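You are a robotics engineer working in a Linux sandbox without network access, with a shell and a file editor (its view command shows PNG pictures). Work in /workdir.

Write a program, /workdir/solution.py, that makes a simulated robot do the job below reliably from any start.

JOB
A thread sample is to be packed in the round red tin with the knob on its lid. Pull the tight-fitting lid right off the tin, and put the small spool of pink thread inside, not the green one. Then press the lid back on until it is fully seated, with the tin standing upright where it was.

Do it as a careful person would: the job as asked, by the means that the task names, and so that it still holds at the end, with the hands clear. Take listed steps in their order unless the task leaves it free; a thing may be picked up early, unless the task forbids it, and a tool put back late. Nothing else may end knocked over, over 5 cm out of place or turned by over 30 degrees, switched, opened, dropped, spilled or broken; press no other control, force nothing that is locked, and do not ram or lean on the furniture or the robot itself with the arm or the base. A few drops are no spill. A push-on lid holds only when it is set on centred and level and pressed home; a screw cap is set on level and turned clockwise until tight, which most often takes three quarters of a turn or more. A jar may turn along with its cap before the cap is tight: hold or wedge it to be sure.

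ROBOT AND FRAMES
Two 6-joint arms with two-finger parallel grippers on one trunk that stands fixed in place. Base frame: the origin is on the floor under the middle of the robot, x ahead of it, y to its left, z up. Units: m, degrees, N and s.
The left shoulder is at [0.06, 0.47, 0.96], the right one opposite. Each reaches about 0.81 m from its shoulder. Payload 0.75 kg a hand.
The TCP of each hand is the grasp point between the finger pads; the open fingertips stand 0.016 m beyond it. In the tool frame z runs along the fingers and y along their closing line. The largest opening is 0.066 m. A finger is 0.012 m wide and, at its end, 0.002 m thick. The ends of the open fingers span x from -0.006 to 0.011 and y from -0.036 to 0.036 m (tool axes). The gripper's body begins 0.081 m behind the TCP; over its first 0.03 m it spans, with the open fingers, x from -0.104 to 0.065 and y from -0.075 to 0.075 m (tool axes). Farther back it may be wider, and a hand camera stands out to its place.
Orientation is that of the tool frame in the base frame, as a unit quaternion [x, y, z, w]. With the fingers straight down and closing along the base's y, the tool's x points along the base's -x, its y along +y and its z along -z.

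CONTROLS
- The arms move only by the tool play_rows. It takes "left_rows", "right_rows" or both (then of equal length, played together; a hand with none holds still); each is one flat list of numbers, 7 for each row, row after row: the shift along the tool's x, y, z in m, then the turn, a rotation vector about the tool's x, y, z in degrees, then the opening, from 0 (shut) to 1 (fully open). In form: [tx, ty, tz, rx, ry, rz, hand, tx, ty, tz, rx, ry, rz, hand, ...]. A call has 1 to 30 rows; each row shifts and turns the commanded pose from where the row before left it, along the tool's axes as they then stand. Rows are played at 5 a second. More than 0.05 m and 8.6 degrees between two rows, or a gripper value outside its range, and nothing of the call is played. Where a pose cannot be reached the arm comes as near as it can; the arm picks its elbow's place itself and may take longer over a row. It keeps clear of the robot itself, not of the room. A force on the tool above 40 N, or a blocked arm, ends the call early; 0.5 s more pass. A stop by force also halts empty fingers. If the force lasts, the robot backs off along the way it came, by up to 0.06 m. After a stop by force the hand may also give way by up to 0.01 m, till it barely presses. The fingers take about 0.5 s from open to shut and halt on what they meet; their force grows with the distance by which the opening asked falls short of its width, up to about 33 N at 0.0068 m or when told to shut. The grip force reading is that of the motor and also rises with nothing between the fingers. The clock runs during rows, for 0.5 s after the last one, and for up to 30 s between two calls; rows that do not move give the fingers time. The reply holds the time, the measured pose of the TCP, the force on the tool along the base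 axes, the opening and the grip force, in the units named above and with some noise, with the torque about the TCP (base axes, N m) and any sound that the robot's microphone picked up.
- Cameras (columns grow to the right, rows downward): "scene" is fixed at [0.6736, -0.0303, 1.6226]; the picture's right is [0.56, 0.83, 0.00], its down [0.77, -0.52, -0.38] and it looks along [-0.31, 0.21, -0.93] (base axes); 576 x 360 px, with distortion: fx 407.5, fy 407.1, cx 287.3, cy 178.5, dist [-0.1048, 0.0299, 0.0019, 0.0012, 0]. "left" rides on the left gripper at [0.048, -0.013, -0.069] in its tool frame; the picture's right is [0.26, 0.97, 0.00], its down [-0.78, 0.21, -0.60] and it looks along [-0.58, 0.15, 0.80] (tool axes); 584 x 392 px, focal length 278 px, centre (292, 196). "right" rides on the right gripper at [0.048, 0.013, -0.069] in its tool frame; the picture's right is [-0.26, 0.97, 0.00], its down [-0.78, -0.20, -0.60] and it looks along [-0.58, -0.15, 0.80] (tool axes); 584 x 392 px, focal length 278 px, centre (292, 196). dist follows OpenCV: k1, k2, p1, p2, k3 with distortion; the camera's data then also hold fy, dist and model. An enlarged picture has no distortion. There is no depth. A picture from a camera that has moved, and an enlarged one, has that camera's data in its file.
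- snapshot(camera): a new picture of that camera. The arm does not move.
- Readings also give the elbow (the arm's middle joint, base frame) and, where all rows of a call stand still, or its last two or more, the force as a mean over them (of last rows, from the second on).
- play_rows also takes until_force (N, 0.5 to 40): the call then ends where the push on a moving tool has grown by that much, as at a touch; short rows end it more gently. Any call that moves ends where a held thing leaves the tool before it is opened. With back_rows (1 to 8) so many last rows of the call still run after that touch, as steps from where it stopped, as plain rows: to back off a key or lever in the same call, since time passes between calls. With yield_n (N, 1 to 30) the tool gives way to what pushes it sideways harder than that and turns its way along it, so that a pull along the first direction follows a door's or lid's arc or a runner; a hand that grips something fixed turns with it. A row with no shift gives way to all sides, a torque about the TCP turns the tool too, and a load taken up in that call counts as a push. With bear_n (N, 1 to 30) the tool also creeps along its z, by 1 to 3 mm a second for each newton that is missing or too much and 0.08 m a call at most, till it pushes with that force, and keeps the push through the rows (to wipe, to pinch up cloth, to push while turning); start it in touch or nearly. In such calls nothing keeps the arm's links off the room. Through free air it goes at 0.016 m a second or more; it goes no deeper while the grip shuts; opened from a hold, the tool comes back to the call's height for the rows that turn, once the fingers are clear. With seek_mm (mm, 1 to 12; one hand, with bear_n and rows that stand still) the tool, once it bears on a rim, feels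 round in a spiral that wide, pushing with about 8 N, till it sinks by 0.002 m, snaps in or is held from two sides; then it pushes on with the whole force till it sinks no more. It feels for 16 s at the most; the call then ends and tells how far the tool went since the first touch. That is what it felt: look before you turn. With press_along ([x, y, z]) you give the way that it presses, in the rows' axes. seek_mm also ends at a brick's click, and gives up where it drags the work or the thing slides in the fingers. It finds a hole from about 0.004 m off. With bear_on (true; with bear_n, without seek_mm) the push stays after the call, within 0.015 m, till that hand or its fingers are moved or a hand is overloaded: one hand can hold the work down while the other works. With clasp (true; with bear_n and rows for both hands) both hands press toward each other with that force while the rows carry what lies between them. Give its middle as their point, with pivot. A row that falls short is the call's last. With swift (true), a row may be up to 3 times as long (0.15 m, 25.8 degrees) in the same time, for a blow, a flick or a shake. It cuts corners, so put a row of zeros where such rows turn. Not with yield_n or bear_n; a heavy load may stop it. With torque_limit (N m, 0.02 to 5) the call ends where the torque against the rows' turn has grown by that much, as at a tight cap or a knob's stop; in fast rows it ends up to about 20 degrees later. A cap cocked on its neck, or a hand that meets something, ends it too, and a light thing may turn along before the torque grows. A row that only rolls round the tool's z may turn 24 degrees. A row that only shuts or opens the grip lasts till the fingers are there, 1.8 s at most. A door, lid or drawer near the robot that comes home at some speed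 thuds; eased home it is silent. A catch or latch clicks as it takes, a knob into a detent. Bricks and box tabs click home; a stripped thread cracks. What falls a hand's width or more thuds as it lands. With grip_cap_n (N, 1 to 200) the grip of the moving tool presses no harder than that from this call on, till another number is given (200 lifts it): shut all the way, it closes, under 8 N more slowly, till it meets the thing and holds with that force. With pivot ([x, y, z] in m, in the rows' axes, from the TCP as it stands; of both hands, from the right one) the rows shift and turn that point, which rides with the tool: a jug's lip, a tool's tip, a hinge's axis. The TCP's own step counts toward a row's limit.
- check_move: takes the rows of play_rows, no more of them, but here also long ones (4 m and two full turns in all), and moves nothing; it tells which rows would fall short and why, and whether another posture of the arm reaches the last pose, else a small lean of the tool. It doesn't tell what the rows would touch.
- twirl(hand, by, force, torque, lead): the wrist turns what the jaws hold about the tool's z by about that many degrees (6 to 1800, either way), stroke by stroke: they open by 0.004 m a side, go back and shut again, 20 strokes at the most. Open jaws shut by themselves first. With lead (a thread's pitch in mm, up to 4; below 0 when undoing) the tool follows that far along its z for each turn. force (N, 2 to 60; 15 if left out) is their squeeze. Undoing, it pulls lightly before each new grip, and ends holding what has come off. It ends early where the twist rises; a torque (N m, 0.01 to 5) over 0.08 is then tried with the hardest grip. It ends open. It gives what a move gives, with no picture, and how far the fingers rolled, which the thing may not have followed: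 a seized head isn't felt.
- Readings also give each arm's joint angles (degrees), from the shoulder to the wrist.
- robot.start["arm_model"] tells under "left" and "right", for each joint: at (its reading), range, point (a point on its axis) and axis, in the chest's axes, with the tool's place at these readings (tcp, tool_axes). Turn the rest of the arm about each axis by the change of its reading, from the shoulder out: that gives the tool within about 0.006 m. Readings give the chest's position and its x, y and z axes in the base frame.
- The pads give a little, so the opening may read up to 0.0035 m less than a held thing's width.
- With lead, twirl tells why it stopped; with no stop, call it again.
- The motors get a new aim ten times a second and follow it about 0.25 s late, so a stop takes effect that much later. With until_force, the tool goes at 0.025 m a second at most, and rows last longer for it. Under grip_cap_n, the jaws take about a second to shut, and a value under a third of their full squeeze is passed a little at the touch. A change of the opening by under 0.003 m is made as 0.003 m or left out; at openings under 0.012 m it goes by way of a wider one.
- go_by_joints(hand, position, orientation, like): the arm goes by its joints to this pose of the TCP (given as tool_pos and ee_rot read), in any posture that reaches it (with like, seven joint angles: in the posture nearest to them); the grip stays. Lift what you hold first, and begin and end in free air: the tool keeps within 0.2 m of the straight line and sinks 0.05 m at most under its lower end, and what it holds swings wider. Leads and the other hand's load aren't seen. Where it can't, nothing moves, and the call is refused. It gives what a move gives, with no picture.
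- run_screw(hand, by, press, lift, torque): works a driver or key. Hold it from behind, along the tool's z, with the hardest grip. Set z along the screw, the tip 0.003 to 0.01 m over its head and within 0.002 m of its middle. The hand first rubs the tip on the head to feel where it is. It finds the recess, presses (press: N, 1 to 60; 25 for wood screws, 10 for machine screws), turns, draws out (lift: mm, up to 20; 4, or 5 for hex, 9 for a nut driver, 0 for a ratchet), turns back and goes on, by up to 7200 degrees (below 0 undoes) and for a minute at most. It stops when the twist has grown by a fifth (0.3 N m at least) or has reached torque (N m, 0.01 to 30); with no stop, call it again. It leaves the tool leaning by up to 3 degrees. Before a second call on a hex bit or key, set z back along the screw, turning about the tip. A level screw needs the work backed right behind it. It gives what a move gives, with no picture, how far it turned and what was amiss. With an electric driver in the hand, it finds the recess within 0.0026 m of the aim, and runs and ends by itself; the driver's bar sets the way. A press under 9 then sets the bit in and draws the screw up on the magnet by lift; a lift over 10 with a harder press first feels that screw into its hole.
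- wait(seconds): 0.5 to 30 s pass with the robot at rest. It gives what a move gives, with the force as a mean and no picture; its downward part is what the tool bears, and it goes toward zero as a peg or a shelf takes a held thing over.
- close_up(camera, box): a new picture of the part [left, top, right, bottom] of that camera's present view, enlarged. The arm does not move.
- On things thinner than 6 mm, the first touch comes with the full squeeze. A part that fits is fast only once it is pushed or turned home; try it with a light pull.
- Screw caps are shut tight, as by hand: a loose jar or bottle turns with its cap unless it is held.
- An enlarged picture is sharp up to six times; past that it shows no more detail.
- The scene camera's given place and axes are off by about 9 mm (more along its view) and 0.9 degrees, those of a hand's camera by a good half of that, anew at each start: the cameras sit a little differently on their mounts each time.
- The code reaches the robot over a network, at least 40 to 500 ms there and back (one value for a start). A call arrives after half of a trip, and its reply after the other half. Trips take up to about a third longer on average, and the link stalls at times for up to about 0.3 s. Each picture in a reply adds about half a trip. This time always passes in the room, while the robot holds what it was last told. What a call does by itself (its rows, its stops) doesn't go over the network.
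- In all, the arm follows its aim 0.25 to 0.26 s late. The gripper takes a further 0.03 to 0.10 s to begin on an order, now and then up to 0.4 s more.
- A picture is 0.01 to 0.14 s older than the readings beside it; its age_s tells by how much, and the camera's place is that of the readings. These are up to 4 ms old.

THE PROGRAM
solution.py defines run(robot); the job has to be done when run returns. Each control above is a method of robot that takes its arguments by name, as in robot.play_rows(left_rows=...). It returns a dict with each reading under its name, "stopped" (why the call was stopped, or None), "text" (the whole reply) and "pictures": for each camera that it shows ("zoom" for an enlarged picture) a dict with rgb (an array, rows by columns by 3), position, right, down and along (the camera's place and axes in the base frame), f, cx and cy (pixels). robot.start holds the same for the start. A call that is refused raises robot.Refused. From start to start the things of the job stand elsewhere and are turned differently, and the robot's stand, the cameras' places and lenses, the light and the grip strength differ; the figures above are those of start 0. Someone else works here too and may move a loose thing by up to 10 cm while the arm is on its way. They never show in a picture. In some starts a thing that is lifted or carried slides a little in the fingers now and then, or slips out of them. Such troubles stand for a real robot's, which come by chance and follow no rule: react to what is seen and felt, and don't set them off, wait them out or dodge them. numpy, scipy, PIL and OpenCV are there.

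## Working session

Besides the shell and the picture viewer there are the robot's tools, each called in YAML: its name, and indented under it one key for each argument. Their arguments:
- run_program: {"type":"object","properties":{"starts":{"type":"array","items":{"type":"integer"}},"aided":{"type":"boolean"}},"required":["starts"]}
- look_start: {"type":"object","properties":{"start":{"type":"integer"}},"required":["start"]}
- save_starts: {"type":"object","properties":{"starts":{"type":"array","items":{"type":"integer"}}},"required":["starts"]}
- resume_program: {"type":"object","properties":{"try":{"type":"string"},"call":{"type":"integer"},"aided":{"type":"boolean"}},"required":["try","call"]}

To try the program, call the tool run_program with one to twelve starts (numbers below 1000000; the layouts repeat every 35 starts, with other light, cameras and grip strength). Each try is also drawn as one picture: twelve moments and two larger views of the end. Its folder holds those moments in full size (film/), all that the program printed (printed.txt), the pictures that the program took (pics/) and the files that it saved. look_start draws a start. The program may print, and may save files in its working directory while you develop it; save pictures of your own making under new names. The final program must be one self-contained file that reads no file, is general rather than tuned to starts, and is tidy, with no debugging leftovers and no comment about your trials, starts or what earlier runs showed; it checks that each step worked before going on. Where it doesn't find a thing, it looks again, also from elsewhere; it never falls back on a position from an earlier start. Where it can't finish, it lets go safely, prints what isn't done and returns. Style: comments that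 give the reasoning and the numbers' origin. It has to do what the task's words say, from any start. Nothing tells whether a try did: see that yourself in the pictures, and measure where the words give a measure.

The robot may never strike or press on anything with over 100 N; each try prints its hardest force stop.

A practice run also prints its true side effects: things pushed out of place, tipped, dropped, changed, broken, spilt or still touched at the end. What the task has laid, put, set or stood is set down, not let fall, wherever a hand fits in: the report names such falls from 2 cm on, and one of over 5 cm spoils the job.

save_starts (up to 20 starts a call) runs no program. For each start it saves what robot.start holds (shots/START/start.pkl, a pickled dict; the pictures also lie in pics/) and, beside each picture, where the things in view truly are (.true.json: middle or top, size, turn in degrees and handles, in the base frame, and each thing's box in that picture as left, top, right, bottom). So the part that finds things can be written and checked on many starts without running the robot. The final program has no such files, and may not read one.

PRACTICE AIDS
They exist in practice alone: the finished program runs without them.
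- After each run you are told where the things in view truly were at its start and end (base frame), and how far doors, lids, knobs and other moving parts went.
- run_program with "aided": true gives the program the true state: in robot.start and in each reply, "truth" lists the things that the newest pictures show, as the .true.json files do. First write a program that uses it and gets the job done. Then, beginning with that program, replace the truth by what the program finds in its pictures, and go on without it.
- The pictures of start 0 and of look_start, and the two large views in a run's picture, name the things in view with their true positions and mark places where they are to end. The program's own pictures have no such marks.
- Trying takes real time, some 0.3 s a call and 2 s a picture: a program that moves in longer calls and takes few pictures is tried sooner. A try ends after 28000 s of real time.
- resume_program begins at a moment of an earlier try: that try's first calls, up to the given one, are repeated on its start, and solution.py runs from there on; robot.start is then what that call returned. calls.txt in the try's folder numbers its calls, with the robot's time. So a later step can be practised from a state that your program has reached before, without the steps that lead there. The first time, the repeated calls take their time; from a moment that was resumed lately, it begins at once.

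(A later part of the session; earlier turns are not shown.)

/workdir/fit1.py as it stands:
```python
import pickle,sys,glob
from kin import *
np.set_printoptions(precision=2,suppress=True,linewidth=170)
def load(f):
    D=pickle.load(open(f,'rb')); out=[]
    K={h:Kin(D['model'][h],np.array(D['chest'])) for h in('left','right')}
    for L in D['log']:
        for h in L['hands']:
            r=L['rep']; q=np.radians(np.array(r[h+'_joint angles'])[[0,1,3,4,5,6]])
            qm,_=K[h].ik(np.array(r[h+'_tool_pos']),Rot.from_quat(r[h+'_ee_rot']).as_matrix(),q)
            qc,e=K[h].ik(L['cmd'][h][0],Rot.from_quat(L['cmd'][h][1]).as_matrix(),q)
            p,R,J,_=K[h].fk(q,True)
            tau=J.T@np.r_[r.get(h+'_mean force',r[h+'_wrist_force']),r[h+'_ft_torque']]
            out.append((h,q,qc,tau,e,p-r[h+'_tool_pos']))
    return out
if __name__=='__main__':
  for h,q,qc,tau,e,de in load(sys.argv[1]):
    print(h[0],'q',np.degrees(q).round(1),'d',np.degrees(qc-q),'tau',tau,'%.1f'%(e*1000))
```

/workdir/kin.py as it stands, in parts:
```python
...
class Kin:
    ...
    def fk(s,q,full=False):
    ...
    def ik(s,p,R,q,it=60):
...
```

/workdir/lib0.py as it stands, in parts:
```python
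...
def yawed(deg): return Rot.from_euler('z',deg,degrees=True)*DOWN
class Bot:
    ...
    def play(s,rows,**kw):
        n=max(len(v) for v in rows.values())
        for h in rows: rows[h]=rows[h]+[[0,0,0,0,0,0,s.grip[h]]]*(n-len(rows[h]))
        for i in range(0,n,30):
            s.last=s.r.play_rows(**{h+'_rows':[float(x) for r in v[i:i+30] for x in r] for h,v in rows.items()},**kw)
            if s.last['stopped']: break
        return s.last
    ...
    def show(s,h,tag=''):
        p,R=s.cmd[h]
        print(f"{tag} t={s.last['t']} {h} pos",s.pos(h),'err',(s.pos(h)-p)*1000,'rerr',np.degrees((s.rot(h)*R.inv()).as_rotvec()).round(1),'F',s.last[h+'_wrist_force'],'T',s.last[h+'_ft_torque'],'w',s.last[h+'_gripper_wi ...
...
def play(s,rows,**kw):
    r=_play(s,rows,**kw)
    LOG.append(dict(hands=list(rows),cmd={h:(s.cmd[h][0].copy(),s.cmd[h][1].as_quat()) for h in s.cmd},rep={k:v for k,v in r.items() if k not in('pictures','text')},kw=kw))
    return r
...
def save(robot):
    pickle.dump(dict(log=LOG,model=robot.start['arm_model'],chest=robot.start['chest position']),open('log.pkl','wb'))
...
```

```bash
cd /workdir; cat > e4.py <<'E'
def run(robot):
    b=Bot(robot)
    h='left'
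    K=Kin(robot.start['arm_model'][h],np.array(robot.start['chest position']))
    p=np.array([0.47,0.22,0.93]); R=yawed(-30)
    b.last=robot.go_by_joints(hand=h,position=list(p),orientation=list(R.as_quat()))
    b.cmd[h]=(p,R); b.show(h,'gbj')
    q0,_=K.ik(p,R.as_matrix(),np.radians(np.array(b.last[h+'_joint angles'])[K.idx]))
    seq=list(np.arange(0,2,.1))+list(np.arange(2,-4,-.1))+list(np.arange(-4,1,.1))
    for a in seq:
        pc,Rc=K.fk(q0+np.radians(a)*np.array([1,1,-1,1,1,1]))
        b.play({h:b.rows(h,pc,Rot.from_matrix(Rc),n=1)})
    save(robot)
E
cat kin.py lib0.py e4.py > solution.py
cat > plot.py <<'E'
import numpy as np, cv2
def plot(series,fn,w=560,h=260,cols=3):
    rows=(len(series)+cols-1)//cols
    im=np.full((h*rows,w*cols,3),255,np.uint8)
    C=[(200,0,0),(0,0,220),(0,150,0),(0,0,0),(200,0,200),(0,160,200)]
    for i,(title,curves) in enumerate(series):
        ox,oy=(i%cols)*w,(i//cols)*h
        X=np.concatenate([c[0] for c in curves]);Y=np.concatenate([c[1] for c in curves])
        x0,x1,y0,y1=X.min(),X.max()+1e-9,Y.min(),Y.max()+1e-9
        f=lambda x,y:(int(ox+50+(x-x0)/(x1-x0)*(w-60)),int(oy+h-20-(y-y0)/(y1-y0)*(h-40)))
        for t in np.linspace(y0,y1,5):
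            cv2.line(im,f(x0,t),f(x1,t),(220,220,220)); cv2.putText(im,'%.2f'%t,(ox,f(x0,t)[1]),0,.4,(0,0,0))
        for t in np.linspace(x0,x1,5)[:-1]: cv2.putText(im,'%.2f'%t,(f(t,y0)[0],oy+h-5),0,.4,(0,0,0))
        for j,c in enumerate(curves):
            P=[f(x,y) for x,y in zip(c[0],c[1])]
            for a in P: cv2.circle(im,a,2,C[j%6],-1)
            if len(c)<3:
                for a,b in zip(P,P[1:]): cv2.line(im,a,b,C[j%6])
        cv2.putText(im,title,(ox+60,oy+14),0,.5,(0,0,0))
    cv2.imwrite(fn,im)
E
```

```text
(no output)
```

run_program:
  starts: [0,2]

```text
start 0: the program ran to its end; ended at 107 s after 131 calls; force stops 0; side effects: none; picture: runs/006_start0/film.png
truly, at the start (base frame, m): trimmings tin middle [0.505, 0.211, 0.78], turned -90.0 degrees; thread spool middle [0.538, -0.076, 0.771], turned 6.0 degrees; lid middle [0.505, 0.211, 0.813], turned -90.0 degrees; thread spool middle [0.505, -0.139, 0.771], turned -90.0 degrees
truly, at the end (base frame, m): trimmings tin middle [0.505, 0.211, 0.78], turned -90.0 degrees; thread spool middle [0.538, -0.076, 0.771], turned 6.0 degrees; lid middle [0.505, 0.211, 0.813], turned -90.0 degrees; thread spool middle [0.505, -0.139, 0.771], turned -90.0 degrees; birch stick middle [0.726, 0.332, 0.757], turned -152.0 degrees; frosted cone pick middle [0.745, 0.362, 0.773], turned -90.0 degrees; frosted pine cone middle [0.773, 0.316, 0.77], turned -90.0 degrees; birch stick middle [0.763, 0.352, 0.756], turned -152.0 degrees; frosted pine cone middle [0.737, 0.407, 0.765], turned -90.0 degrees; card list page middle [0.798, 0.136, 0.758], its own corners [[0.676, 0.226, 0.754], [0.684, 0.046, 0.762], [0.919, 0.057, 0.763], [0.911, 0.236, 0.754]], 100%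 lying open; cards divider middle [0.799, 0.137, 0.757], its own corners [[0.677, 0.224, 0.753], [0.687, 0.044, 0.762], [0.921, 0.057, 0.762], [0.911, 0.237, 0.753]], 100% lying open; card list page middle [0.8, 0.135, 0.758], its own corners [[0.677, 0.223, 0.753], [0.688, 0.044, 0.762], [0.923, 0.059, 0.762], [0.911, 0.238, 0.753]], 100% lying open; wool pompom middle [0.812, 0.298, 0.764], turned -89.0 degrees; pine sprig middle [0.812, 0.334, 0.768], turned -89.0 degrees; planner front cover middle [0.828, 0.13, 0.755], turned to 184.8 degrees (shut -2.0, open 190.0); lined notes page middle [0.829, 0.118, 0.758], its own corners [[0.709, 0.211, 0.753], [0.713, 0.031, 0.763], [0.948, 0.037, 0.763], [0.944, 0.217, 0.753]], 100% lying open
truly, parts that move: planner front cover turns from -2 (shut) to 190 (open) degrees: 184.8 at the start, 184.8 to 184.8 on the way, 184.8 at the end
gbj t=1.3 left pos [0.4661 0.2241 0.9245] err [-3.9  4.1 -5.5] rerr [0.6 1.3 0.5] F [-14.6, 9.0, -1.4] T [0.19, 0.31, 0.08] w 0.0659 0.0 stop None

start 2: the program ran to its end; ended at 103 s after 131 calls; force stops 0; side effects: none; picture: runs/006_start2/film.png
truly, at the start (base frame, m): trimmings tin middle [0.405, 0.012, 0.78], turned -90.0 degrees; thread spool middle [0.318, -0.141, 0.771], turned -71.0 degrees; lid middle [0.405, 0.012, 0.813], turned -90.0 degrees; thread spool middle [0.405, -0.338, 0.771], turned -90.0 degrees; birch stick middle [0.626, 0.282, 0.757], turned -152.0 degrees; card list page middle [0.698, 0.086, 0.758], its own corners [[0.576, 0.176, 0.754], [0.584, -0.004, 0.762], [0.819, 0.007, 0.763], [0.811, 0.187, 0.754]], 100% lying open; cards divider middle [0.699, 0.087, 0.757], its own corners [[0.577, 0.174, 0.753],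 [0.587, -0.006, 0.762], [0.821, 0.007, 0.762], [0.811, 0.187, 0.753]], 100% lying open; frosted cone pick middle [0.645, 0.312, 0.773], turned -90.0 degrees; card list page middle [0.7, 0.085, 0.758], its own corners [[0.577, 0.173, 0.753], [0.588, -0.006, 0.762], [0.823, 0.009, 0.762], [0.811, 0.188, 0.753]], 100% lying open; frosted pine cone middle [0.672, 0.266, 0.77], turned -90.0 degrees
truly, at the end (base frame, m): trimmings tin middle [0.405, 0.012, 0.78], turned -90.0 degrees; thread spool middle [0.318, -0.141, 0.771], turned -71.0 degrees; lid middle [0.405, 0.012, 0.813], turned -90.0 degrees; birch stick middle [0.626, 0.282, 0.757], turned -152.0 degrees; frosted cone pick middle [0.645, 0.312, 0.773], turned -90.0 degrees; frosted pine cone middle [0.672, 0.266, 0.77], turned -90.0 degrees; birch stick middle [0.663, 0.302, 0.756], turned -152.0 degrees; frosted pine cone middle [0.637, 0.357, 0.765], turned -90.0 degrees; wool pompom middle [0.712, 0.249, 0.764], turned -89.0 degrees; pine sprig middle [0.711, 0.284, 0.768], turned -89.0 degrees; card list page middle [0.698, 0.086, 0.758], its own corners [[0.576, 0.176, 0.754], [0.584, -0.004, 0.762], [0.819, 0.007, 0.763], [0.811, 0.187, 0.754]], 100% lying open; cards divider middle [0.699, 0.087, 0.757], its own corners [[0.577, 0.174, 0.753], [0.587, -0.006, 0.762], [0.821, 0.007, 0.762], [0.811, 0.187, 0.753]], 100% lying open; card list page middle [0.7, 0.085, 0.758], its own corners [[0.577, 0.173, 0.753], [0.588, -0.006, 0.762], [0.823, 0.009, 0.762], [0.811, 0.188, 0.753]], 100% lying open; frosted pine cone middle [0.697, 0.353, 0.774], turned -90.0 degrees; wool pompom middle [0.714, 0.313, 0.763], turned -90.0 degrees; pine sprig middle [0.737, 0.229, 0.768], turned -90.0 degrees
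gbj t=1.4 left pos [0.4683 0.2195 0.9283] err [-1.7 -0.5 -1.7] rerr [ 0.1  0.4 -0. ] F [2.2, -1.6, 5.6] T [0.16, 0.37, 0.02] w 0.0661 0.1 stop None
```

```bash
cd /workdir; cat > t.py <<'E'
from fit1 import *
from plot import plot
A=[load(f'runs/006_start{s}/log.pkl') for s in(0,2)]
S=[]
for j in range(6):
    S.append((f'joint {j} q vs qc',[(np.degrees([o[2][j]-a[0][2][j] for o in a]),np.degrees([o[1][j]-a[0][2][j] for o in a])) for a in A]))
for j in range(6):
    S.append((f'joint {j} d vs i',[(np.arange(len(a)),np.degrees([o[2][j]-o[1][j] for o in a])) for a in A]))
plot(S,'pics/p.png')
E
python3 t.py
```

```text
(no output)
```

View /workdir/pics/p.png

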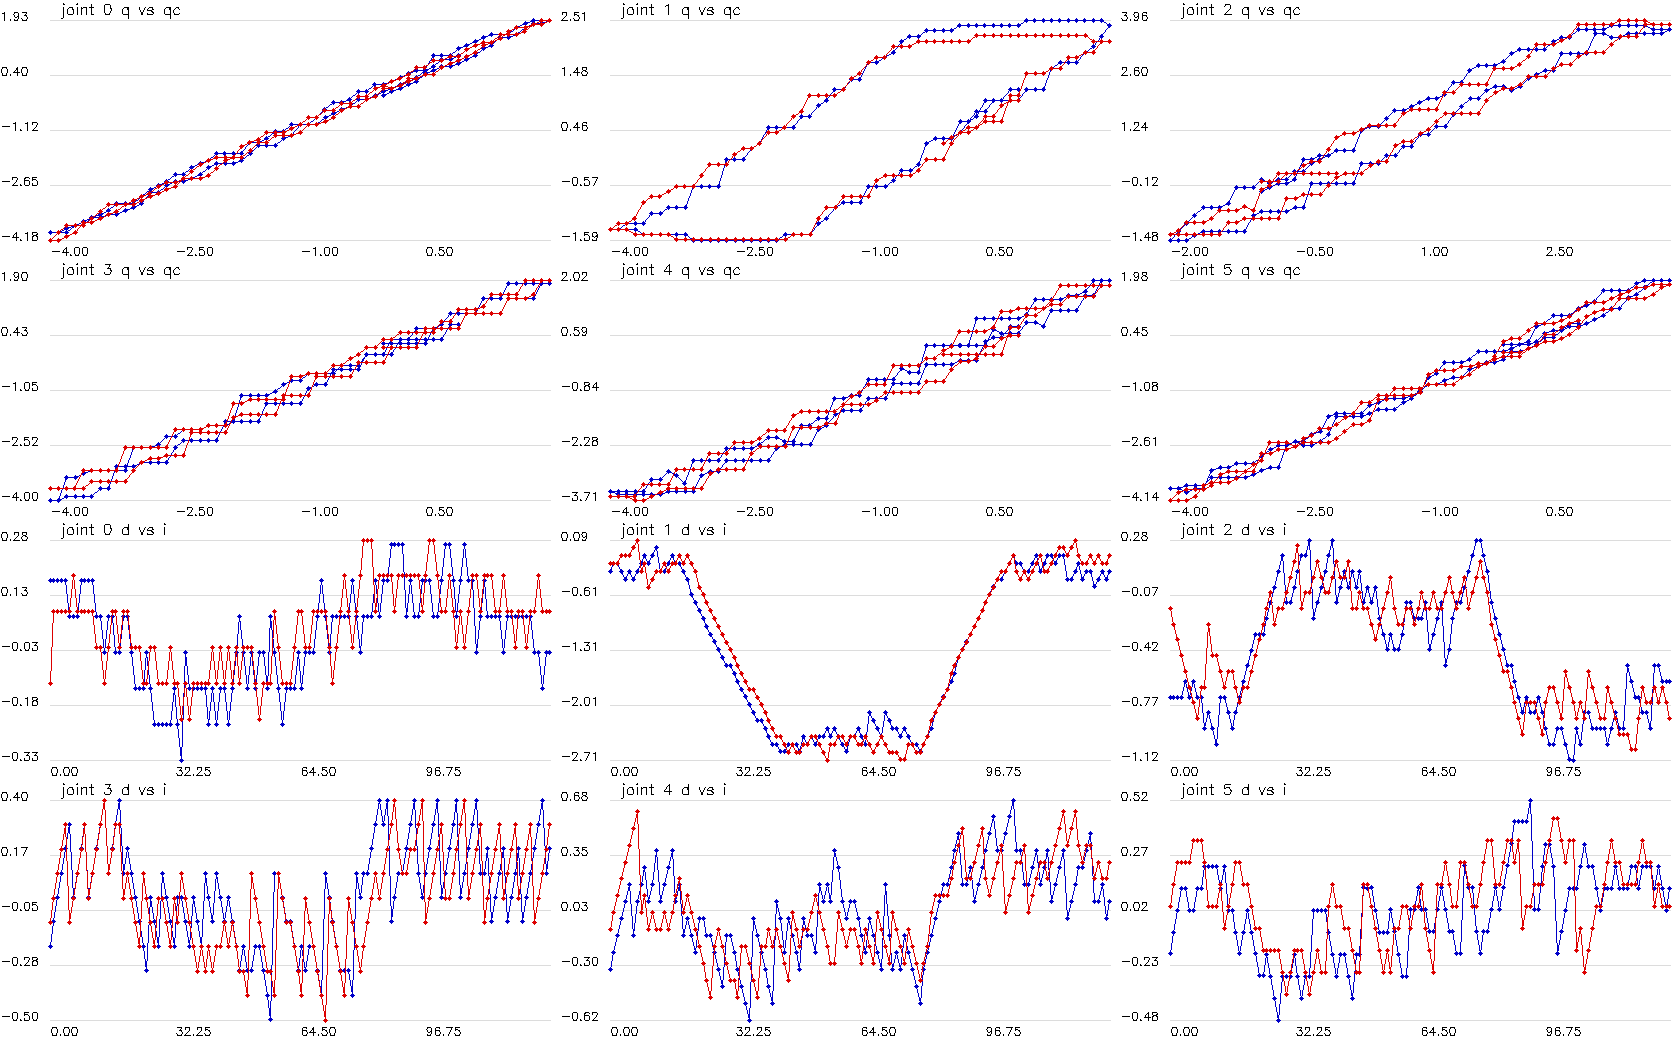

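```bash
cd /workdir; cat > lib1.py <<'E'
import pickle
np.set_printoptions(precision=4, suppress=True, linewidth=200)
OUT=open('out.txt','w')
def P(*a):
    print(*a,file=OUT); OUT.flush()
LOG=[]
DOWN=np.diag([-1.,1,-1])
def rotv(v): return Rot.from_rotvec(v).as_matrix()
def vec(R): return Rot.from_matrix(R).as_rotvec()
def yawed(deg,tilt=0): return rotv([0,0,np.radians(deg)])@rotv([0,-np.radians(tilt),0])@DOWN
class Arm:
    def __init__(s,robot,h):
        s.r=robot; s.h=h; s.K=Kin(robot.start['arm_model'][h],np.array(robot.start['chest position']))
        s.hi=np.radians([.12,-.2,-.12,.2,.2,.15]); s.lo=np.radians([-.12,-2.5,-.85,-.2,-.2,-.2])
        s.read(robot.start); s.qc=s.q.copy(); s.grip=1.0
    def read(s,rep):
        s.rep=rep; h=s.h
        s.q=np.radians(np.array(rep[h+'_joint angles'])[s.K.idx])
        s.p=np.array(rep[h+'_tool_pos']); s.R=Rot.from_quat(rep[h+'_ee_rot']).as_matrix()
    def anchor(s,p,R):
        s.read(s.r.go_by_joints(hand=s.h,position=[float(x) for x in p],orientation=[float(x) for x in Rot.from_matrix(R).as_quat()]))
        s.qc,_=s.K.ik(np.array(p),R,s.q)
    def send(s,Q,**kw):
        rows=[]; p0,R0=s.K.fk(s.qc)
        for q in Q:
            p,R=s.K.fk(q)
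            rows.append([*(R0.T@(p-p0)),*np.degrees(vec(R0.T@R)),s.grip]); p0,R0=p,R
        for i in range(0,len(rows),30):
            s.read(s.r.play_rows(**{s.h+'_rows':[float(x) for r in rows[i:i+30] for x in r]},**kw))
            if s.rep['stopped']: P('STOPPED',s.rep['stopped']); break
        s.qc=np.array(Q[-1])
    def goto(s,p,R,step=0.02,tag='',learn=True,still=1):
        p=np.array(p,float); rv=vec(R@s.R.T)
        L=max(np.linalg.norm(p-s.p),np.linalg.norm(rv)*0.2)
        T=[0]
        while T[-1]<L:
            T.append(T[-1]+min(step,max(0.0025,0.5*(L-T[-1])),0.004+T[-1]))
        q=s.q.copy(); d=s.qc-s.q; ref=q.copy(); Q=[]; sign=np.zeros(6); run=np.zeros(6)
        q,_=s.K.ik(s.p,s.R,q); ref=q.copy(); d=s.qc-q; qs=q.copy()
        for t in T[1:]:
            u=min(1,t/L); qp=q
            q,e=s.K.ik(s.p+u*(p-s.p),rotv(rv*u)@s.R,q)
            mv=np.abs(q-ref)>np.radians(0.08)
            ns=np.where(mv,np.sign(q-ref),sign); run=np.where(ns==sign,run,0)+np.abs(q-qp); sign=ns; ref=np.where(mv,q,ref)
            d=np.where(sign>0,s.hi,np.where(sign<0,s.lo,d))
            if not Q: Q.append(qs+d)
            Q.append(q+d)
        if not Q: return
        s.send(Q+[Q[-1]]*still)
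        dd=s.qc-s.q
        LOG.append(dict(h=s.h,q=s.q,d=dd,sign=sign,run=run,tag=tag,learn=learn))
        if learn:
            ok=(run>np.radians(0.25))
            s.hi=np.where(ok&(sign>0),s.hi+0.5*(dd-s.hi),s.hi); s.lo=np.where(ok&(sign<0),s.lo+0.5*(dd-s.lo),s.lo)
        s.show(tag,p,R)
    def show(s,tag,p,R):
        P(f"{tag:6s} t={s.rep['t']} {s.h[0]}",s.p,'err',((s.p-p)*1000).round(1),'r',np.degrees(vec(s.R@R.T)).round(1),'F',s.rep[s.h+'_wrist_force'],'w',s.rep[s.h+'_gripper_width'],'d',np.degrees(s.qc-s.q).round(1)[:3])
    def jaws(s,g,n=5,**kw):
        s.grip=g; s.send([s.qc]*n,**kw)
def T(rep,name):
    return [t for t in rep['truth'] if t['name']==name][0]
def tr(rep,tag=''):
    a,b=T(rep,'trimmings tin'),T(rep,'lid')
    P('      truth',tag,'tin',a['centre'],a['tilt'],'lid-tin',((np.array(b['centre'])-a['centre'])*1000-[0,0,33]).round(),b['tilt'])
E
cat > e5.py <<'E'
def run(robot):
    k=np.array(T(robot.start,'lid')['centre']); k[2]=0.83
    h='left' if k[1]>0 else 'right'
    o='right' if h=='left' else 'left'
    sg=1 if h=='left' else -1
    a=Arm(robot,h); b=Arm(robot,o)
    az=np.degrees(np.arctan2(k[1]-0.47*sg,k[0]-0.06))
    R=yawed(az)
    b.anchor([0.36,-sg*0.40,1.03],DOWN)
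    a.anchor(k+[0,0,0.12],R)
    a.goto(k+[0,0,0.03],R,tag='above')
    a.goto(k+[0,0,0.001],R,step=.005,tag='down')
    robot.snapshot(camera='scene')
    a.jaws(0); a.show('shut',k,R); tr(a.rep)
    R=a.R
    rad=np.array([np.cos(np.radians(az)),np.sin(np.radians(az)),0]); tan=np.array([-rad[1],rad[0],0])
    for off in [0*rad,0.002*tan,-0.002*rad,0.003*tan,0.003*rad,-0.004*tan,-0.004*rad,0.005*tan,0.007*rad]:
        P('OFFSET',off)
        a.goto([a.p[0],a.p[1],0.86],R,step=.004,tag='up',learn=False); tr(a.rep)
        for i in range(2):
            e=np.array(T(a.rep,'trimmings tin')['centre'])+off-T(a.rep,'lid')['centre']
            e[2]=0.78+0.033+(0.024,0.018)[i]-T(a.rep,'lid')['centre'][2]
            tgt=a.p+e
            a.goto(tgt,R,step=.004,tag='align'); tr(a.rep)
        e=np.array(T(a.rep,'trimmings tin')['centre'])+off-T(a.rep,'lid')['centre']
        e[2]=0.813-T(a.rep,'lid')['centre'][2]
        tgt=a.p+e
        a.goto(tgt,R,step=.003,tag='lower',learn=False); tr(a.rep)
        for i in range(2):
            J=a.K.fk(a.q,True)[2]
            a.send([a.qc+np.radians([0,.6*(j+1),0,0,0,0])/2 for j in range(2)]); a.show('press',tgt,R); tr(a.rep)
    pickle.dump(LOG,open('log.pkl','wb'))
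E
cat kin.py lib1.py e5.py > solution.py
```

```text
(no output)
```

run_program:
  starts: [19]
  aided: true

```text
start 19: the program ran to its end; ended at 106 s after 60 calls; force stops 0; side effects: trim tin/cap is still touched; picture: runs/007_start19/film.png
truly, at the start (base frame, m): trimmings tin middle [0.455, 0.265, 0.78], turned -90.0 degrees; thread spool middle [0.39, -0.044, 0.771], turned -162.0 degrees; thread spool middle [0.455, -0.085, 0.771], turned -90.0 degrees; lid middle [0.455, 0.265, 0.813], turned -90.0 degrees
truly, at the end (base frame, m): trimmings tin middle [0.452, 0.271, 0.78], turned -88.0 degrees; thread spool middle [0.39, -0.044, 0.771], turned -162.0 degrees; lid middle [0.461, 0.266, 0.826], turned -92.0 degrees; birch stick middle [0.676, 0.382, 0.757], turned -152.0 degrees; frosted cone pick middle [0.695, 0.412, 0.773], turned -90.0 degrees; frosted pine cone middle [0.723, 0.366, 0.77], turned -90.0 degrees; birch stick middle [0.713, 0.402, 0.756], turned -152.0 degrees; frosted pine cone middle [0.687, 0.457, 0.765], turned -90.0 degrees; card list page middle [0.748, 0.186, 0.758], its own corners [[0.626, 0.276, 0.754], [0.634, 0.096, 0.762], [0.869, 0.107, 0.763], [0.861, 0.286, 0.754]], 100% lying open; cards divider middle [0.749, 0.187, 0.757], its own corners [[0.627, 0.274, 0.753], [0.637, 0.094, 0.762], [0.871, 0.107, 0.762], [0.861, 0.287, 0.753]], 100% lying open; card list page middle [0.75, 0.185, 0.758], its own corners [[0.627, 0.273, 0.753], [0.638, 0.094, 0.762], [0.873, 0.109, 0.762], [0.861, 0.288, 0.753]], 100% lying open; wool pompom middle [0.762, 0.348, 0.764], turned -89.0 degrees; pine sprig middle [0.762, 0.384, 0.768], turned -89.0 degrees; mug middle [0.415, -0.65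, 0.797], turned -110.0 degrees; planner front cover middle [0.778, 0.18, 0.755], turned to 184.8 degrees (shut -2.0, open 190.0); pine sprig middle [0.787, 0.329, 0.768], turned -90.0 degrees
truly, parts that move: planner front cover turns from -2 (shut) to 190 (open) degrees: 184.8 at the start, 184.8 to 184.8 on the way, 184.8 at the end
```

```bash
cd /workdir; cat > cmp.sh <<'E'
awk '/truth/{sub(/ *truth */,""); printf " | %s", $0; next} {printf "\n%s", $0}' $1 | sed -E 's/ +/ /g; s/ t=[0-9.]+ [lr] \[[^]]*\]//; s/ w [0-9.]+//'
E
sh cmp.sh runs/007_start19/out.txt | cut -c1-170
```

```text
above err [ 0.7 -0.5 1.3] r [ 0. 0. -0.1] F [4.5, -1.3, 6.1] d [ 0.1 -0.3 0.3]
down err [ 0.6 -0.7 1.5] r [-0.1 -0.1 -0.2] F [3.8, -1.8, 10.6] d [ 0.1 -0.2 0.3]
shut err [-0.4 -3. 1.7] r [-0.4 -0.3 -0.3] F [8.1, -5.4, 13.0] d [-0.2 -0.2 0. ] | tin [0.455, 0.265, 0.78] 0 lid-tin [ 0. 0. -0.] 0
OFFSET [ 0. -0. 0.]
up err [ 0.5 1.2 -2.3] r [0.2 0.1 0.4] F [-1.8, 0.6, -10.0] d [ 0. -2.7 -0.8] | tin [0.456, 0.266, 0.78] 0 lid-tin [ 0. 1. 26.] 0
align err [-1.4 1.3 -4.4] r [0.1 0.3 0.1] F [-7.2, 4.1, 0.4] d [ 0.1 -0.6 -0.1] | tin [0.456, 0.266, 0.78] 0 lid-tin [-1. 1. 20.] 0
align err [ 0.5 0.4 -1. ] r [ 0.2 -0.1 -0.1] F [1.3, 1.1, 5.3] d [ 0.1 -0.4 -0.1] | tin [0.456, 0.266, 0.78] 0 lid-tin [ 1. 0. 17.] 1
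lower err [-0.3 -0.5 0.5] r [-0.2 0.1 -0.3] F [3.8, -0.5, 6.9] d [ 0.1 -0.1 0.1] | tin [0.455, 0.266, 0.78] 0 lid-tin [ 0. 0. -0.] 0
press err [-0.2 -0.4 0.3] r [-0.4 -0. -0.3] F [-1.6, 1.5, 13.2] d [0.1 0.5 0.1] | tin [0.455, 0.266, 0.78] 0 lid-tin [ 0. 0. -0.] 0
press err [-0.1 -0.4 0.2] r [-0.4 -0. -0.3] F [-2.1, 3.3, 17.3] d [0.1 1.1 0.1] | tin [0.455, 0.266, 0.78] 0 lid-tin [ 0. 0. -0.] 0
OFFSET [0.0009 0.0018 0. ]
up err [-0.3 0.7 -1. ] r [-0. -0.1 -0.1] F [0.7, 1.2, -10.5] d [ 0.2 -2.5 -1.1] | tin [0.455, 0.266, 0.78] 0 lid-tin [ 0. 1. 27.] 0
align err [ 1.4 -0.6 -0.1] r [ 0. -0.4 0.1] F [-15.1, 7.0, 0.5] d [-0.2 -0.3 -1. ] | tin [0.455, 0.266, 0.78] 0 lid-tin [ 2. 1. 24.] 1
align err [-1.8 0. -1.8] r [-0.3 0.3 0.1] F [1.8, -1.5, 5.1] d [-0.1 -0.3 -0. ] | tin [0.455, 0.266, 0.78] 0 lid-tin [-1. 1. 16.] 0
lower err [-1.1 -1.1 0.8] r [-0.3 0.2 -0.1] F [4.0, -3.5, 6.1] d [-0.1 -0.1 -0.1] | tin [0.455, 0.267, 0.78] 0 lid-tin [0. 0. 1.] 0
press err [-1.1 -1.2 -0.5] r [-0.1 0. -0.1] F [7.0, -5.2, 14.4] d [-0.2 0.4 -0.1] | tin [0.455, 0.267, 0.78] 0 lid-tin [ 0. 0. -0.] 0
press err [-1. -1.2 -0.6] r [-0.1 0. -0.1] F [5.7, -4.5, 18.1] d [-0.2 1. -0.2] | tin [0.455, 0.267, 0.78] 0 lid-tin [ 0. 0. -0.] 0
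OFFSET [-0.0018 0.0009 -0. ]
up err [-0.4 2. -1.6] r [0. 0. 0.] F [-1.0, 0.1, -11.0] d [-0.1 -2.4 -1.3] | tin [0.455, 0.268, 0.78] 0 lid-tin [ 0. 1. 26.] 1
align err [-1.4 1.4 -1.8] r [-0. -0.1 0. ] F [18.4, -8.7, -4.8] d [ 0.1 -2.3 -0.6] | tin [0.455, 0.268, 0.78] 0 lid-tin [-3. 3. 23.] 1
align err [-0.3 0.9 1.1] r [-0.1 -0.2 0.1] F [-7.7, 4.6, 2.0] d [ 0.1 0. -1.2] | tin [0.455, 0.268, 0.78] 0 lid-tin [-2. 1. 19.] 1
lower err [ 0.3 -1.4 3.5] r [-0.1 -0.3 -0.2] F [2.9, -1.8, 10.3] d [ 0.1 0.2 -0.1] | tin [0.455, 0.268, 0.78] 0 lid-tin [-2. 0. 4.] 3
press err [-0. -0.3 0.1] r [-0. -0.1 0.2] F [-6.9, 6.4, 7.8] d [ 0.1 0.4 -0.2] | tin [0.453, 0.269, 0.78] 0 lid-tin [ 0. 0. -0.] 1
press err [ 0.1 -0.2 -0.2] r [-0.1 0. 0.1] F [1.1, 1.5, 14.7] d [ 0.2 1. -0.2] | tin [0.453, 0.269, 0.78] 0 lid-tin [ 0. 0. -0.] 1
OFFSET [0.0014 0.0027 0. ]
up err [-0.9 -0.2 -0.6] r [0. 0. 0.] F [-0.8, 1.2, -11.4] d [ 0.1 -2.5 -1.2] | tin [0.453, 0.269, 0.78] 0 lid-tin [-1. 0. 27.] 1
align err [-0.1 -0.4 1. ] r [-0.1 -0.1 -0.1] F [-9.1, 4.3, 1.8] d [-0.2 0. -1.2] | tin [0.453, 0.269, 0.78] 0 lid-tin [ 1. 2. 26.] 1
align err [-1.8 1.6 -1.1] r [ 0.2 0.3 -0.1] F [3.2, -2.6, 4.5] d [-0.1 -0. -0.6] | tin [0.453, 0.269, 0.78] 0 lid-tin [ 0. 4. 17.] 1
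lower err [ 0.8 0. 13.5] r [-0.3 -0.4 -0.7] F [2.7, 1.6, 29.3] d [0. 1.5 0. ] | tin [0.453, 0.269, 0.78] 0 lid-tin [ 1. 3. 13.] 0
press err [ 0.8 0.1 13.2] r [-0.5 -0.5 -0.6] F [-11.8, 7.8, 28.0] d [ 0.1 2.1 -0.2] | tin [0.453, 0.269, 0.78] 0 lid-tin [ 2. 3. 13.] 1
press err [ 0.9 0.1 13. ] r [-0.6 -0.4 -0.6] F [-9.1, 6.9, 33.1] d [ 0.1 2.7 -0.2] | tin [0.453, 0.269, 0.78] 0 lid-tin [ 2. 3. 13.] 1
OFFSET [ 0.0027 -0.0014 0. ]
up err [-0.6 0.6 -0.8] r [-0. -0.1 -0.2] F [-0.7, 1.1, -10.9] d [ 0.2 -2.4 -1.3] | tin [0.453, 0.269, 0.78] 0 lid-tin [ 1. 3. 27.] 1
align err [-1.9 1.8 -2.4] r [ 0.3 0.3 -0.3] F [-15.3, 8.9, 1.3] d [ 0.1 -0.1 -1.4] | tin [0.453, 0.269, 0.78] 0 lid-tin [ 1. 1. 22.] 1
align err [-0.8 -0.8 -0. ] r [-0.2 0.3 -0. ] F [-8.3, 6.0, 1.6] d [ 0.1 -0.2 -1.1] | tin [0.453, 0.269, 0.78] 0 lid-tin [ 2. -2. 18.] 1
lower err [ 0.5 -1.4 10.8] r [-0.3 -0.4 -0.1] F [5.9, -2.0, 21.2] d [ 0. 1.1 -0.1] | tin [0.453, 0.269, 0.78] 0 lid-tin [ 3. -3. 11.] 3
press err [ 1. -1.5 9.8] r [-0.4 -0.6 -0.4] F [2.8, -1.2, 24.5] d [ 0. 1.7 -0.2] | tin [0.453, 0.269, 0.78] 0 lid-tin [ 3. -3. 10.] 4
press err [ 1.1 -1.5 9.3] r [-0.4 -0.6 -0.4] F [-7.6, 4.9, 24.6] d [ 0. 2.2 -0.2] | tin [0.453, 0.269, 0.78] 0 lid-tin [ 3. -3. 10.] 4
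OFFSET [-0.0018 -0.0036 -0. ]
up err [0.3 0.4 0.1] r [-0. -0.6 0.2] F [-0.5, 0.9, -10.8] d [-0. -2.3 -1.7] | tin [0.453, 0.269, 0.78] 0 lid-tin [ 4. -2. 28.] 5
align err [-0.6 0.7 -1.2] r [0.2 0.1 0. ] F [17.1, -7.7, -4.0] d [ 0.1 -2.2 -0.6] | tin [0.453, 0.269, 0.78] 0 lid-tin [-3. -3. 23.] 5
align err [-1.1 -0.4 0.7] r [-0.1 -0.1 0. ] F [1.2, -1.9, 5.9] d [-0.2 0.1 -0.8] | tin [0.453, 0.269, 0.78] 0 lid-tin [-2. -4. 19.] 4
lower err [ 0.1 -0.4 10.4] r [-0.1 -0.2 0.1] F [-1.2, -3.1, 23.3] d [-0.2 1.2 -0.1] | tin [0.453, 0.269, 0.78] 0 lid-tin [-2. -4. 11.] 3
press err [-0.3 -0.5 9.6] r [ 0. -0.5 0. ] F [-3.3, -1.3, 27.0] d [-0.4 1.8 -0.3] | tin [0.453, 0.269, 0.78] 0 lid-tin [-2. -4. 10.] 4
press err [-0.3 -0.6 9.3] r [ 0.2 -0.5 0. ] F [-13.6, 3.1, 27.7] d [-0.5 2.4 -0.4] | tin [0.453, 0.269, 0.78] 0 lid-tin [-2. -4. 10.] 4
OFFSET [-0.0036 0.0018 -0. ]
up err [ 0.1 -0.7 0.8] r [-0.3 -0.1 0.5] F [-1.2, 0.0, -10.0] d [-0.2 -2.4 -1.3] | tin [0.453, 0.269, 0.78] 0 lid-tin [-1. -5. 29.] 4
align err [ 0.3 -0. 2.4] r [ 0. 0.1 -0.1] F [16.9, -8.7, -3.4] d [-0.1 -2.5 -0.1] | tin [0.453, 0.269, 0.78] 0 lid-tin [-4. 2. 26.] 4
align err [-0.5 0.7 0.1] r [-0. -0.1 0. ] F [2.6, -1.8, 7.3] d [-0.1 0.2 -0.6] | tin [0.453, 0.269, 0.78] 0 lid-tin [-4. 2. 19.] 3
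lower err [ 1.3 -0.6 5.5] r [-0.2 -0.4 -0.1] F [3.0, -2.0, 13.6] d [-0.1 0.7 -0.2] | tin [0.453, 0.269, 0.78] 0 lid-tin [-2. 1. 6.] 5
press err [ 2.1 -0.4 1.5] r [-0.1 -0.4 0. ] F [-0.3, 0.3, 11.9] d [-0. 0.8 -0.3] | tin [0.452, 0.27, 0.78] 0 lid-tin [-1. 1. 1.] 2
press err [2.4 0.1 0.1] r [-0.4 -0.2 0.5] F [-1.0, 1.0, 13.9] d [ 0.2 1.2 -0.3] | tin [0.451, 0.271, 0.78] 0 lid-tin [ 0. 0. -0.] 0
OFFSET [0.0023 0.0044 0. ]
up err [0. 0.4 0.3] r [-0.1 -0.2 0.2] F [-0.6, 0.6, -11.2] d [ 0.1 -2.4 -1.4] | tin [0.451, 0.271, 0.78] 0 lid-tin [ 1. 0. 28.] 1
align err [-1. 0.1 -1.3] r [0.2 0.2 0.1] F [3.4, -0.8, 5.1] d [-0.2 0. -0.5] | tin [0.451, 0.271, 0.78] 0 lid-tin [ 1. 5. 24.] 1
align err [-0.6 0.6 -2. ] r [0.2 0.2 0.1] F [4.2, -2.3, 5.4] d [-0.2 -0.1 -0.5] | tin [0.451, 0.271, 0.78] 0 lid-tin [ 1. 5. 15.] 1
lower err [ 2.6 -0.6 12.8] r [-0.9 -0.6 -0.6] F [3.6, 0.0, 26.2] d [ 0.1 1.4 -0. ] | tin [0.451, 0.271, 0.78] 0 lid-tin [ 5. 3. 13.] 1
press err [ 2.8 -0.4 12.4] r [-1. -0.8 -0.5] F [2.4, 1.3, 29.9] d [ 0.2 2. -0.1] | tin [0.452, 0.271, 0.78] 0 lid-tin [ 4. 3. 13.] 1
press err [ 2.8 -0.4 12.2] r [-1. -0.8 -0.5] F [-14.5, 9.0, 28.6] d [ 0.2 2.6 -0.1] | tin [0.452, 0.271, 0.78] 0 lid-tin [ 4. 3. 13.] 1
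OFFSET [ 0.0062 -0.0032 0. ]
up err [ 0.2 -0.1 -0.8] r [-0.1 -0.2 0.1] F [-1.4, 0.9, -10.6] d [ 0.2 -2.5 -1.4] | tin [0.452, 0.271, 0.78] 0 lid-tin [ 5. 3. 27.] 1
align err [ 0.1 0.5 -1.9] r [-0. -0.1 0. ] F [-15.6, 8.8, -0.7] d [ 0.1 -0.1 -1.5] | tin [0.452, 0.271, 0.78] 0 lid-tin [ 6. -2. 23.] 1
align err [1.2 0.2 1.1] r [ 0.1 0.1 -0. ] F [-11.3, 6.9, 1.7] d [ 0.2 -0.2 -1.1] | tin [0.452, 0.271, 0.78] 0 lid-tin [ 7. -3. 18.] 2
lower err [ 2.5 -2. 11.7] r [-0.3 -0.8 -0.2] F [6.6, -2.4, 25.4] d [0.1 0.9 0.3] | tin [0.452, 0.271, 0.78] 0 lid-tin [ 9. -5. 13.] 2
press err [ 2.6 -1.9 11.7] r [-0.4 -0.8 -0.2] F [4.8, -1.6, 28.2] d [0.1 1.6 0.1] | tin [0.452, 0.271, 0.78] 0 lid-tin [ 9. -5. 13.] 2
press err [ 2.8 -2. 11.6] r [-0.6 -0.9 -0.2] F [4.6, 0.9, 32.5] d [0.2 2.2 0.1] | tin [0.452, 0.271, 0.78] 0 lid-tin [ 9. -5. 13.] 2
```

```bash
cd /workdir; cat > t.py <<'E'
import pickle,cv2,numpy as np
from scipy.spatial.transform import Rotation as Rot
rows=[]
for h in('left','right'):
  C=[];RR=[]
  for s in range(35):
    d=pickle.load(open(f'shots/{s}/start.pkl','rb')); p=d['pictures'][h]
    R=Rot.from_quat(d[h+'_ee_rot']).as_matrix()
    C.append(R.T@(p['position']-d[h+'_tool_pos'])); RR.append(R.T@np.c_[p['right'],p['down'],p['along']])
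  print(h,np.mean(C,0).round(5),np.std(C,0).round(5),np.mean(RR,0).round(4),np.std(RR,0).max(),p['f'])
  c=np.mean(C,0);Rc=np.mean(RR,0)
  ims=[]
  for s in (0,3,11):
    d=pickle.load(open(f'shots/{s}/start.pkl','rb')); p=d['pictures'][h]
    im=(255*(p['rgb']/255.)**0.5).astype(np.uint8)[60:260,120:470]
    im=cv2.resize(im,None,fx=1.7,fy=1.7,interpolation=cv2.INTER_CUBIC)
    for x in(-.006,.006):
      for y in(-.033,.033):
        v=Rc.T@(np.array([x,y,.016])-c); u=(v[:2]/v[2]*278+[292,196]-[120,60])*1.7
        cv2.circle(im,tuple(int(a) for a in u),3,(0,255,0),-1)
    ims.append(im)
  rows.append(np.hstack(ims))
cv2.imwrite('pics/m.png',np.vstack(rows)[...,::-1])
print(set(round(pickle.load(open(f'shots/{s}/start.pkl','rb'))['pictures'][h]['f'],1) for s in range(35) for h in('left','right')))
E
python3 t.py
```

```text
left [ 0.04772 -0.01268 -0.06989] [0.00062 0.00068 0.00018] [[ 0.2562 -0.7757 -0.5767]
 [ 0.9666  0.2056  0.1529]
 [ 0.     -0.5966  0.8025]] 0.0013807732316920584 278.0
right [ 0.04778  0.01269 -0.06907] [0.00017 0.0002  0.00014] [[-2.560e-01 -7.756e-01 -5.770e-01]
 [ 9.667e-01 -2.052e-01 -1.532e-01]
 [ 4.000e-04 -5.970e-01  8.022e-01]] 0.001500577376715169 278.0
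{278.0}
```

View /workdir/pics/m.png

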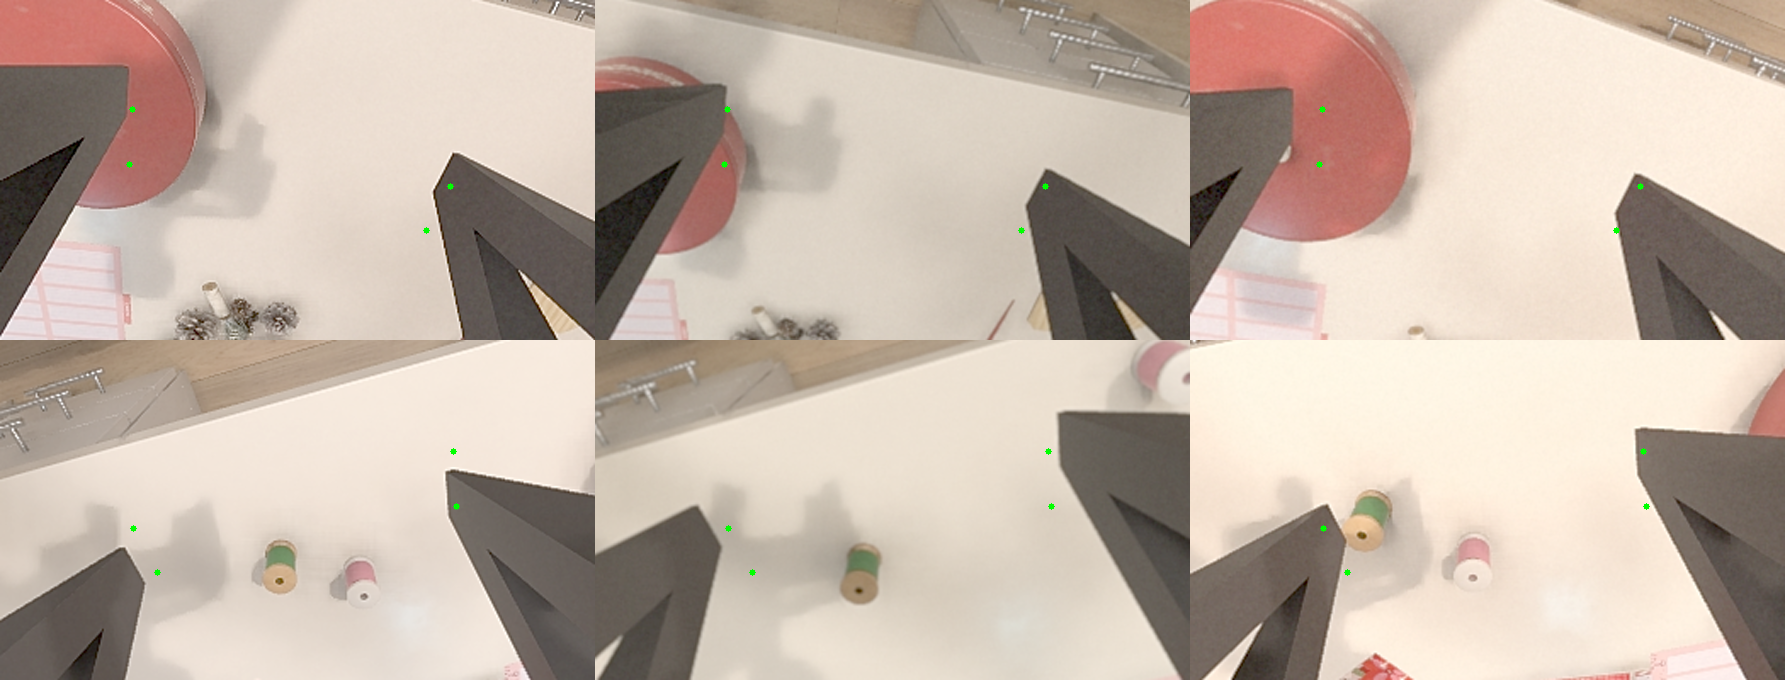

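```bash
cd /workdir; cat > fing.py <<'E'
import pickle,cv2,numpy as np
from scipy.spatial.transform import Rotation as Rot
from scipy.optimize import least_squares
from scipy.ndimage import map_coordinates
np.set_printoptions(precision=4,suppress=True,linewidth=170)
CAM={'left':(np.array([.0478,-.0127,-.0691]),np.array([[.2561,-.7756,-.5769],[.9667,.2054,.1530],[0,-.5968,.8024]])),
     'right':(np.array([.0478,.0127,-.0691]),np.array([[-.2561,-.7756,-.5769],[.9667,-.2054,-.1530],[0,-.5968,.8024]]))}
def proj(h,X,t,r=np.zeros(3)):
    c,R=CAM[h]; v=(X-c-t)@(R@Rot.from_rotvec(r).as_matrix()); return v[...,:2]/v[...,2:]*278+[292,196]
def segs(m):
    A=m[0:3];B=m[3:6]; U=A+0.02*np.array([m[6],m[7],-1]); L=B+0.03*np.array([m[8],m[9],-1])
    out=[]
    for sy in(1,-1):
        f=np.array([1,sy,1]); 
        for a,b in((U,A),(A,B),(B,L)): out.append((a*f,b*f,sy))
    return out
def samples(h,m,t,r):
    P=[];N=[];I=[]
    for i,(a,b,sy) in enumerate(segs(m)):
        n=[14,8,14][i%3]
        u=proj(h,a+np.linspace(.12,.88,n)[:,None]*(b-a),t,r); d=u[-1]-u[0]; d/=np.linalg.norm(d)
        P.append(u);N.append(np.tile(np.array([-d[1],d[0]])*sy,(n,1)));I+= [i]*n
    return np.vstack(P),np.vstack(N),np.array(I)
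def sam(g,u): return map_coordinates(g,[u[...,1]-.5,u[...,0]-.5],order=1,mode='nearest')
def edges(g,P,N,w):
    s=np.arange(-w,w+.1,.25); v=sam(g,P[:,None]+s[None,:,None]*N[:,None]); d=v[:,6:]-v[:,:-6]; k=d.argmax(1)
    return P+N*s[3:-3][k][:,None],d.max(1)
m=np.array([.010,.034,.016,-.001,.034,.016,.15,.35,-.25,0.0])
data=[]
for s in range(35):
    d=pickle.load(open(f'shots/{s}/start.pkl','rb'))
    for h in CAM:
        g=np.log(cv2.GaussianBlur(d['pictures'][h]['rgb'].max(2).astype(np.float32),(0,0),.8)+10)
        data.append(dict(h=h,s=s,g=g,t=np.zeros(3),r=np.zeros(3),rgb=d['pictures'][h]['rgb']))
def coarse(D):
    best=(-9,None)
    for tx in np.arange(-12,13,1.5):
      for ty in np.arange(-12,13,1.5):
        for tz in np.arange(-9,10,3):
            t=np.array([tx,ty,tz])/1000; P,N,I=samples(D['h'],m,t,np.zeros(3))
            sc=np.clip(sam(D['g'],P+4*N)-sam(D['g'],P-4*N),0,.7).mean()
            if sc>best[0]: best=(sc,t)
    D['t']=best[1]; D['sc']=best[0]
def res(D,m,x):
    out=[]
    for i,(a,b,sy) in enumerate(segs(m)):
        u=proj(D['h'],np.array([a,b]),x[:3],x[3:]); d=u[1]-u[0]; d/=np.linalg.norm(d)
        out.append((D['E'][D['I']==i]-u[0])@np.array([-d[1],d[0]]))
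    return np.r_[np.concatenate(out)*D['W'],x[:3]/.003*.5,x[3:]/np.radians(.3)*.5]
for D in data: coarse(D)
for it,w in enumerate((10,8,5,4,3)):
    for D in data:
        P,N,D['I']=samples(D['h'],m,D['t'],D['r']); D['E'],st=edges(D['g'],P,N,w); D['W']=(st>.15)*1.
    from scipy.sparse import lil_matrix
    n=len(res(data[0],m,np.zeros(6))); sp=lil_matrix((n*len(data)+2,10+6*len(data))); sp[:,:10]=1
    for i in range(len(data)): sp[i*n:(i+1)*n,10+6*i:16+6*i]=1
    f=lambda x:np.concatenate([res(D,x[:10],x[10+6*i:16+6*i]) for i,D in enumerate(data)]+[[(x[2]-x[5])*1e4,(x[1]-x[4])*1e4]])
    o=least_squares(f,np.r_[m,np.concatenate([np.r_[D['t'],D['r']] for D in data])],jac_sparsity=sp,loss='soft_l1',f_scale=.5,x_scale='jac',max_nfev=25)
    m=o.x[:10]
    for i,D in enumerate(data): D['t']=o.x[10+6*i:13+6*i];D['r']=o.x[13+6*i:16+6*i]
    print(m,np.median(np.abs(o.fun)),np.percentile(np.abs(o.fun),95))
T=np.array([D['t'] for D in data])*1000; print(T.mean(0),T.std(0),np.abs(T).max(0),np.degrees(np.std([D['r'] for D in data],0)))
print(np.array([np.abs(res(D,m,np.r_[D['t'],D['r']])).mean() for D in data]).round(1))
pickle.dump({(D['s'],D['h']):(D['t'],D['r']) for D in data},open('mount.pkl','wb'))
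E
time python3 fing.py
```

```text
[ 0.0153  0.0281  0.0028  0.0071  0.0278  0.0022  0.2104  0.4186 -0.3293  0.084 ] 0.1208498468242022 0.46135886082339317
[ 0.0176  0.0263 -0.002   0.0099  0.026  -0.0026  0.2079  0.4242 -0.336   0.0871] 0.10356332347534924 0.48017950605745807
[ 0.0176  0.0262 -0.0021  0.0099  0.0259 -0.0026  0.2078  0.4229 -0.3367  0.0877] 0.06863565907665897 0.475460113923244
[ 0.0177  0.0262 -0.0022  0.01    0.0259 -0.0028  0.2082  0.4224 -0.3365  0.0875] 0.04829987240145858 0.4811230076930122
[ 0.0177  0.0261 -0.0023  0.0101  0.0258 -0.0029  0.2073  0.4243 -0.3376  0.088 ] 0.04734600682910082 0.4845529043806553
[-0.0444 -0.1226  0.1193] [3.3589 3.6916 4.0552] [10.2561  7.3816  9.9689] [0.2737 0.2619 0.3539]
[0.1 0.1 0.1 0.1 0.2 0.2 0.2 0.1 0.1 0.1 0.2 0.2 0.2 0.2 0.2 0.2 0.1 0.1 0.2 0.1 0.2 0.2 0.1 0.1 0.2 0.2 0.1 0.2 0.1 0.1 0.1 0.2 0.1 0.1 0.2 0.1 0.2 0.3 0.1 0.1 0.1 0.1
 0.1 0.1 0.1 0.1 0.1 0.2 0.1 0.1 0.1 0.1 0.1 0.2 0.1 0.1 0.2 0.1 0.2 0.1 0.1 0.1 0.1 0.2 0.1 0.1 0.1 0.2 0.2 0.2]
real	0m48.729s
user	0m48.725s
sys	0m0.160s
```

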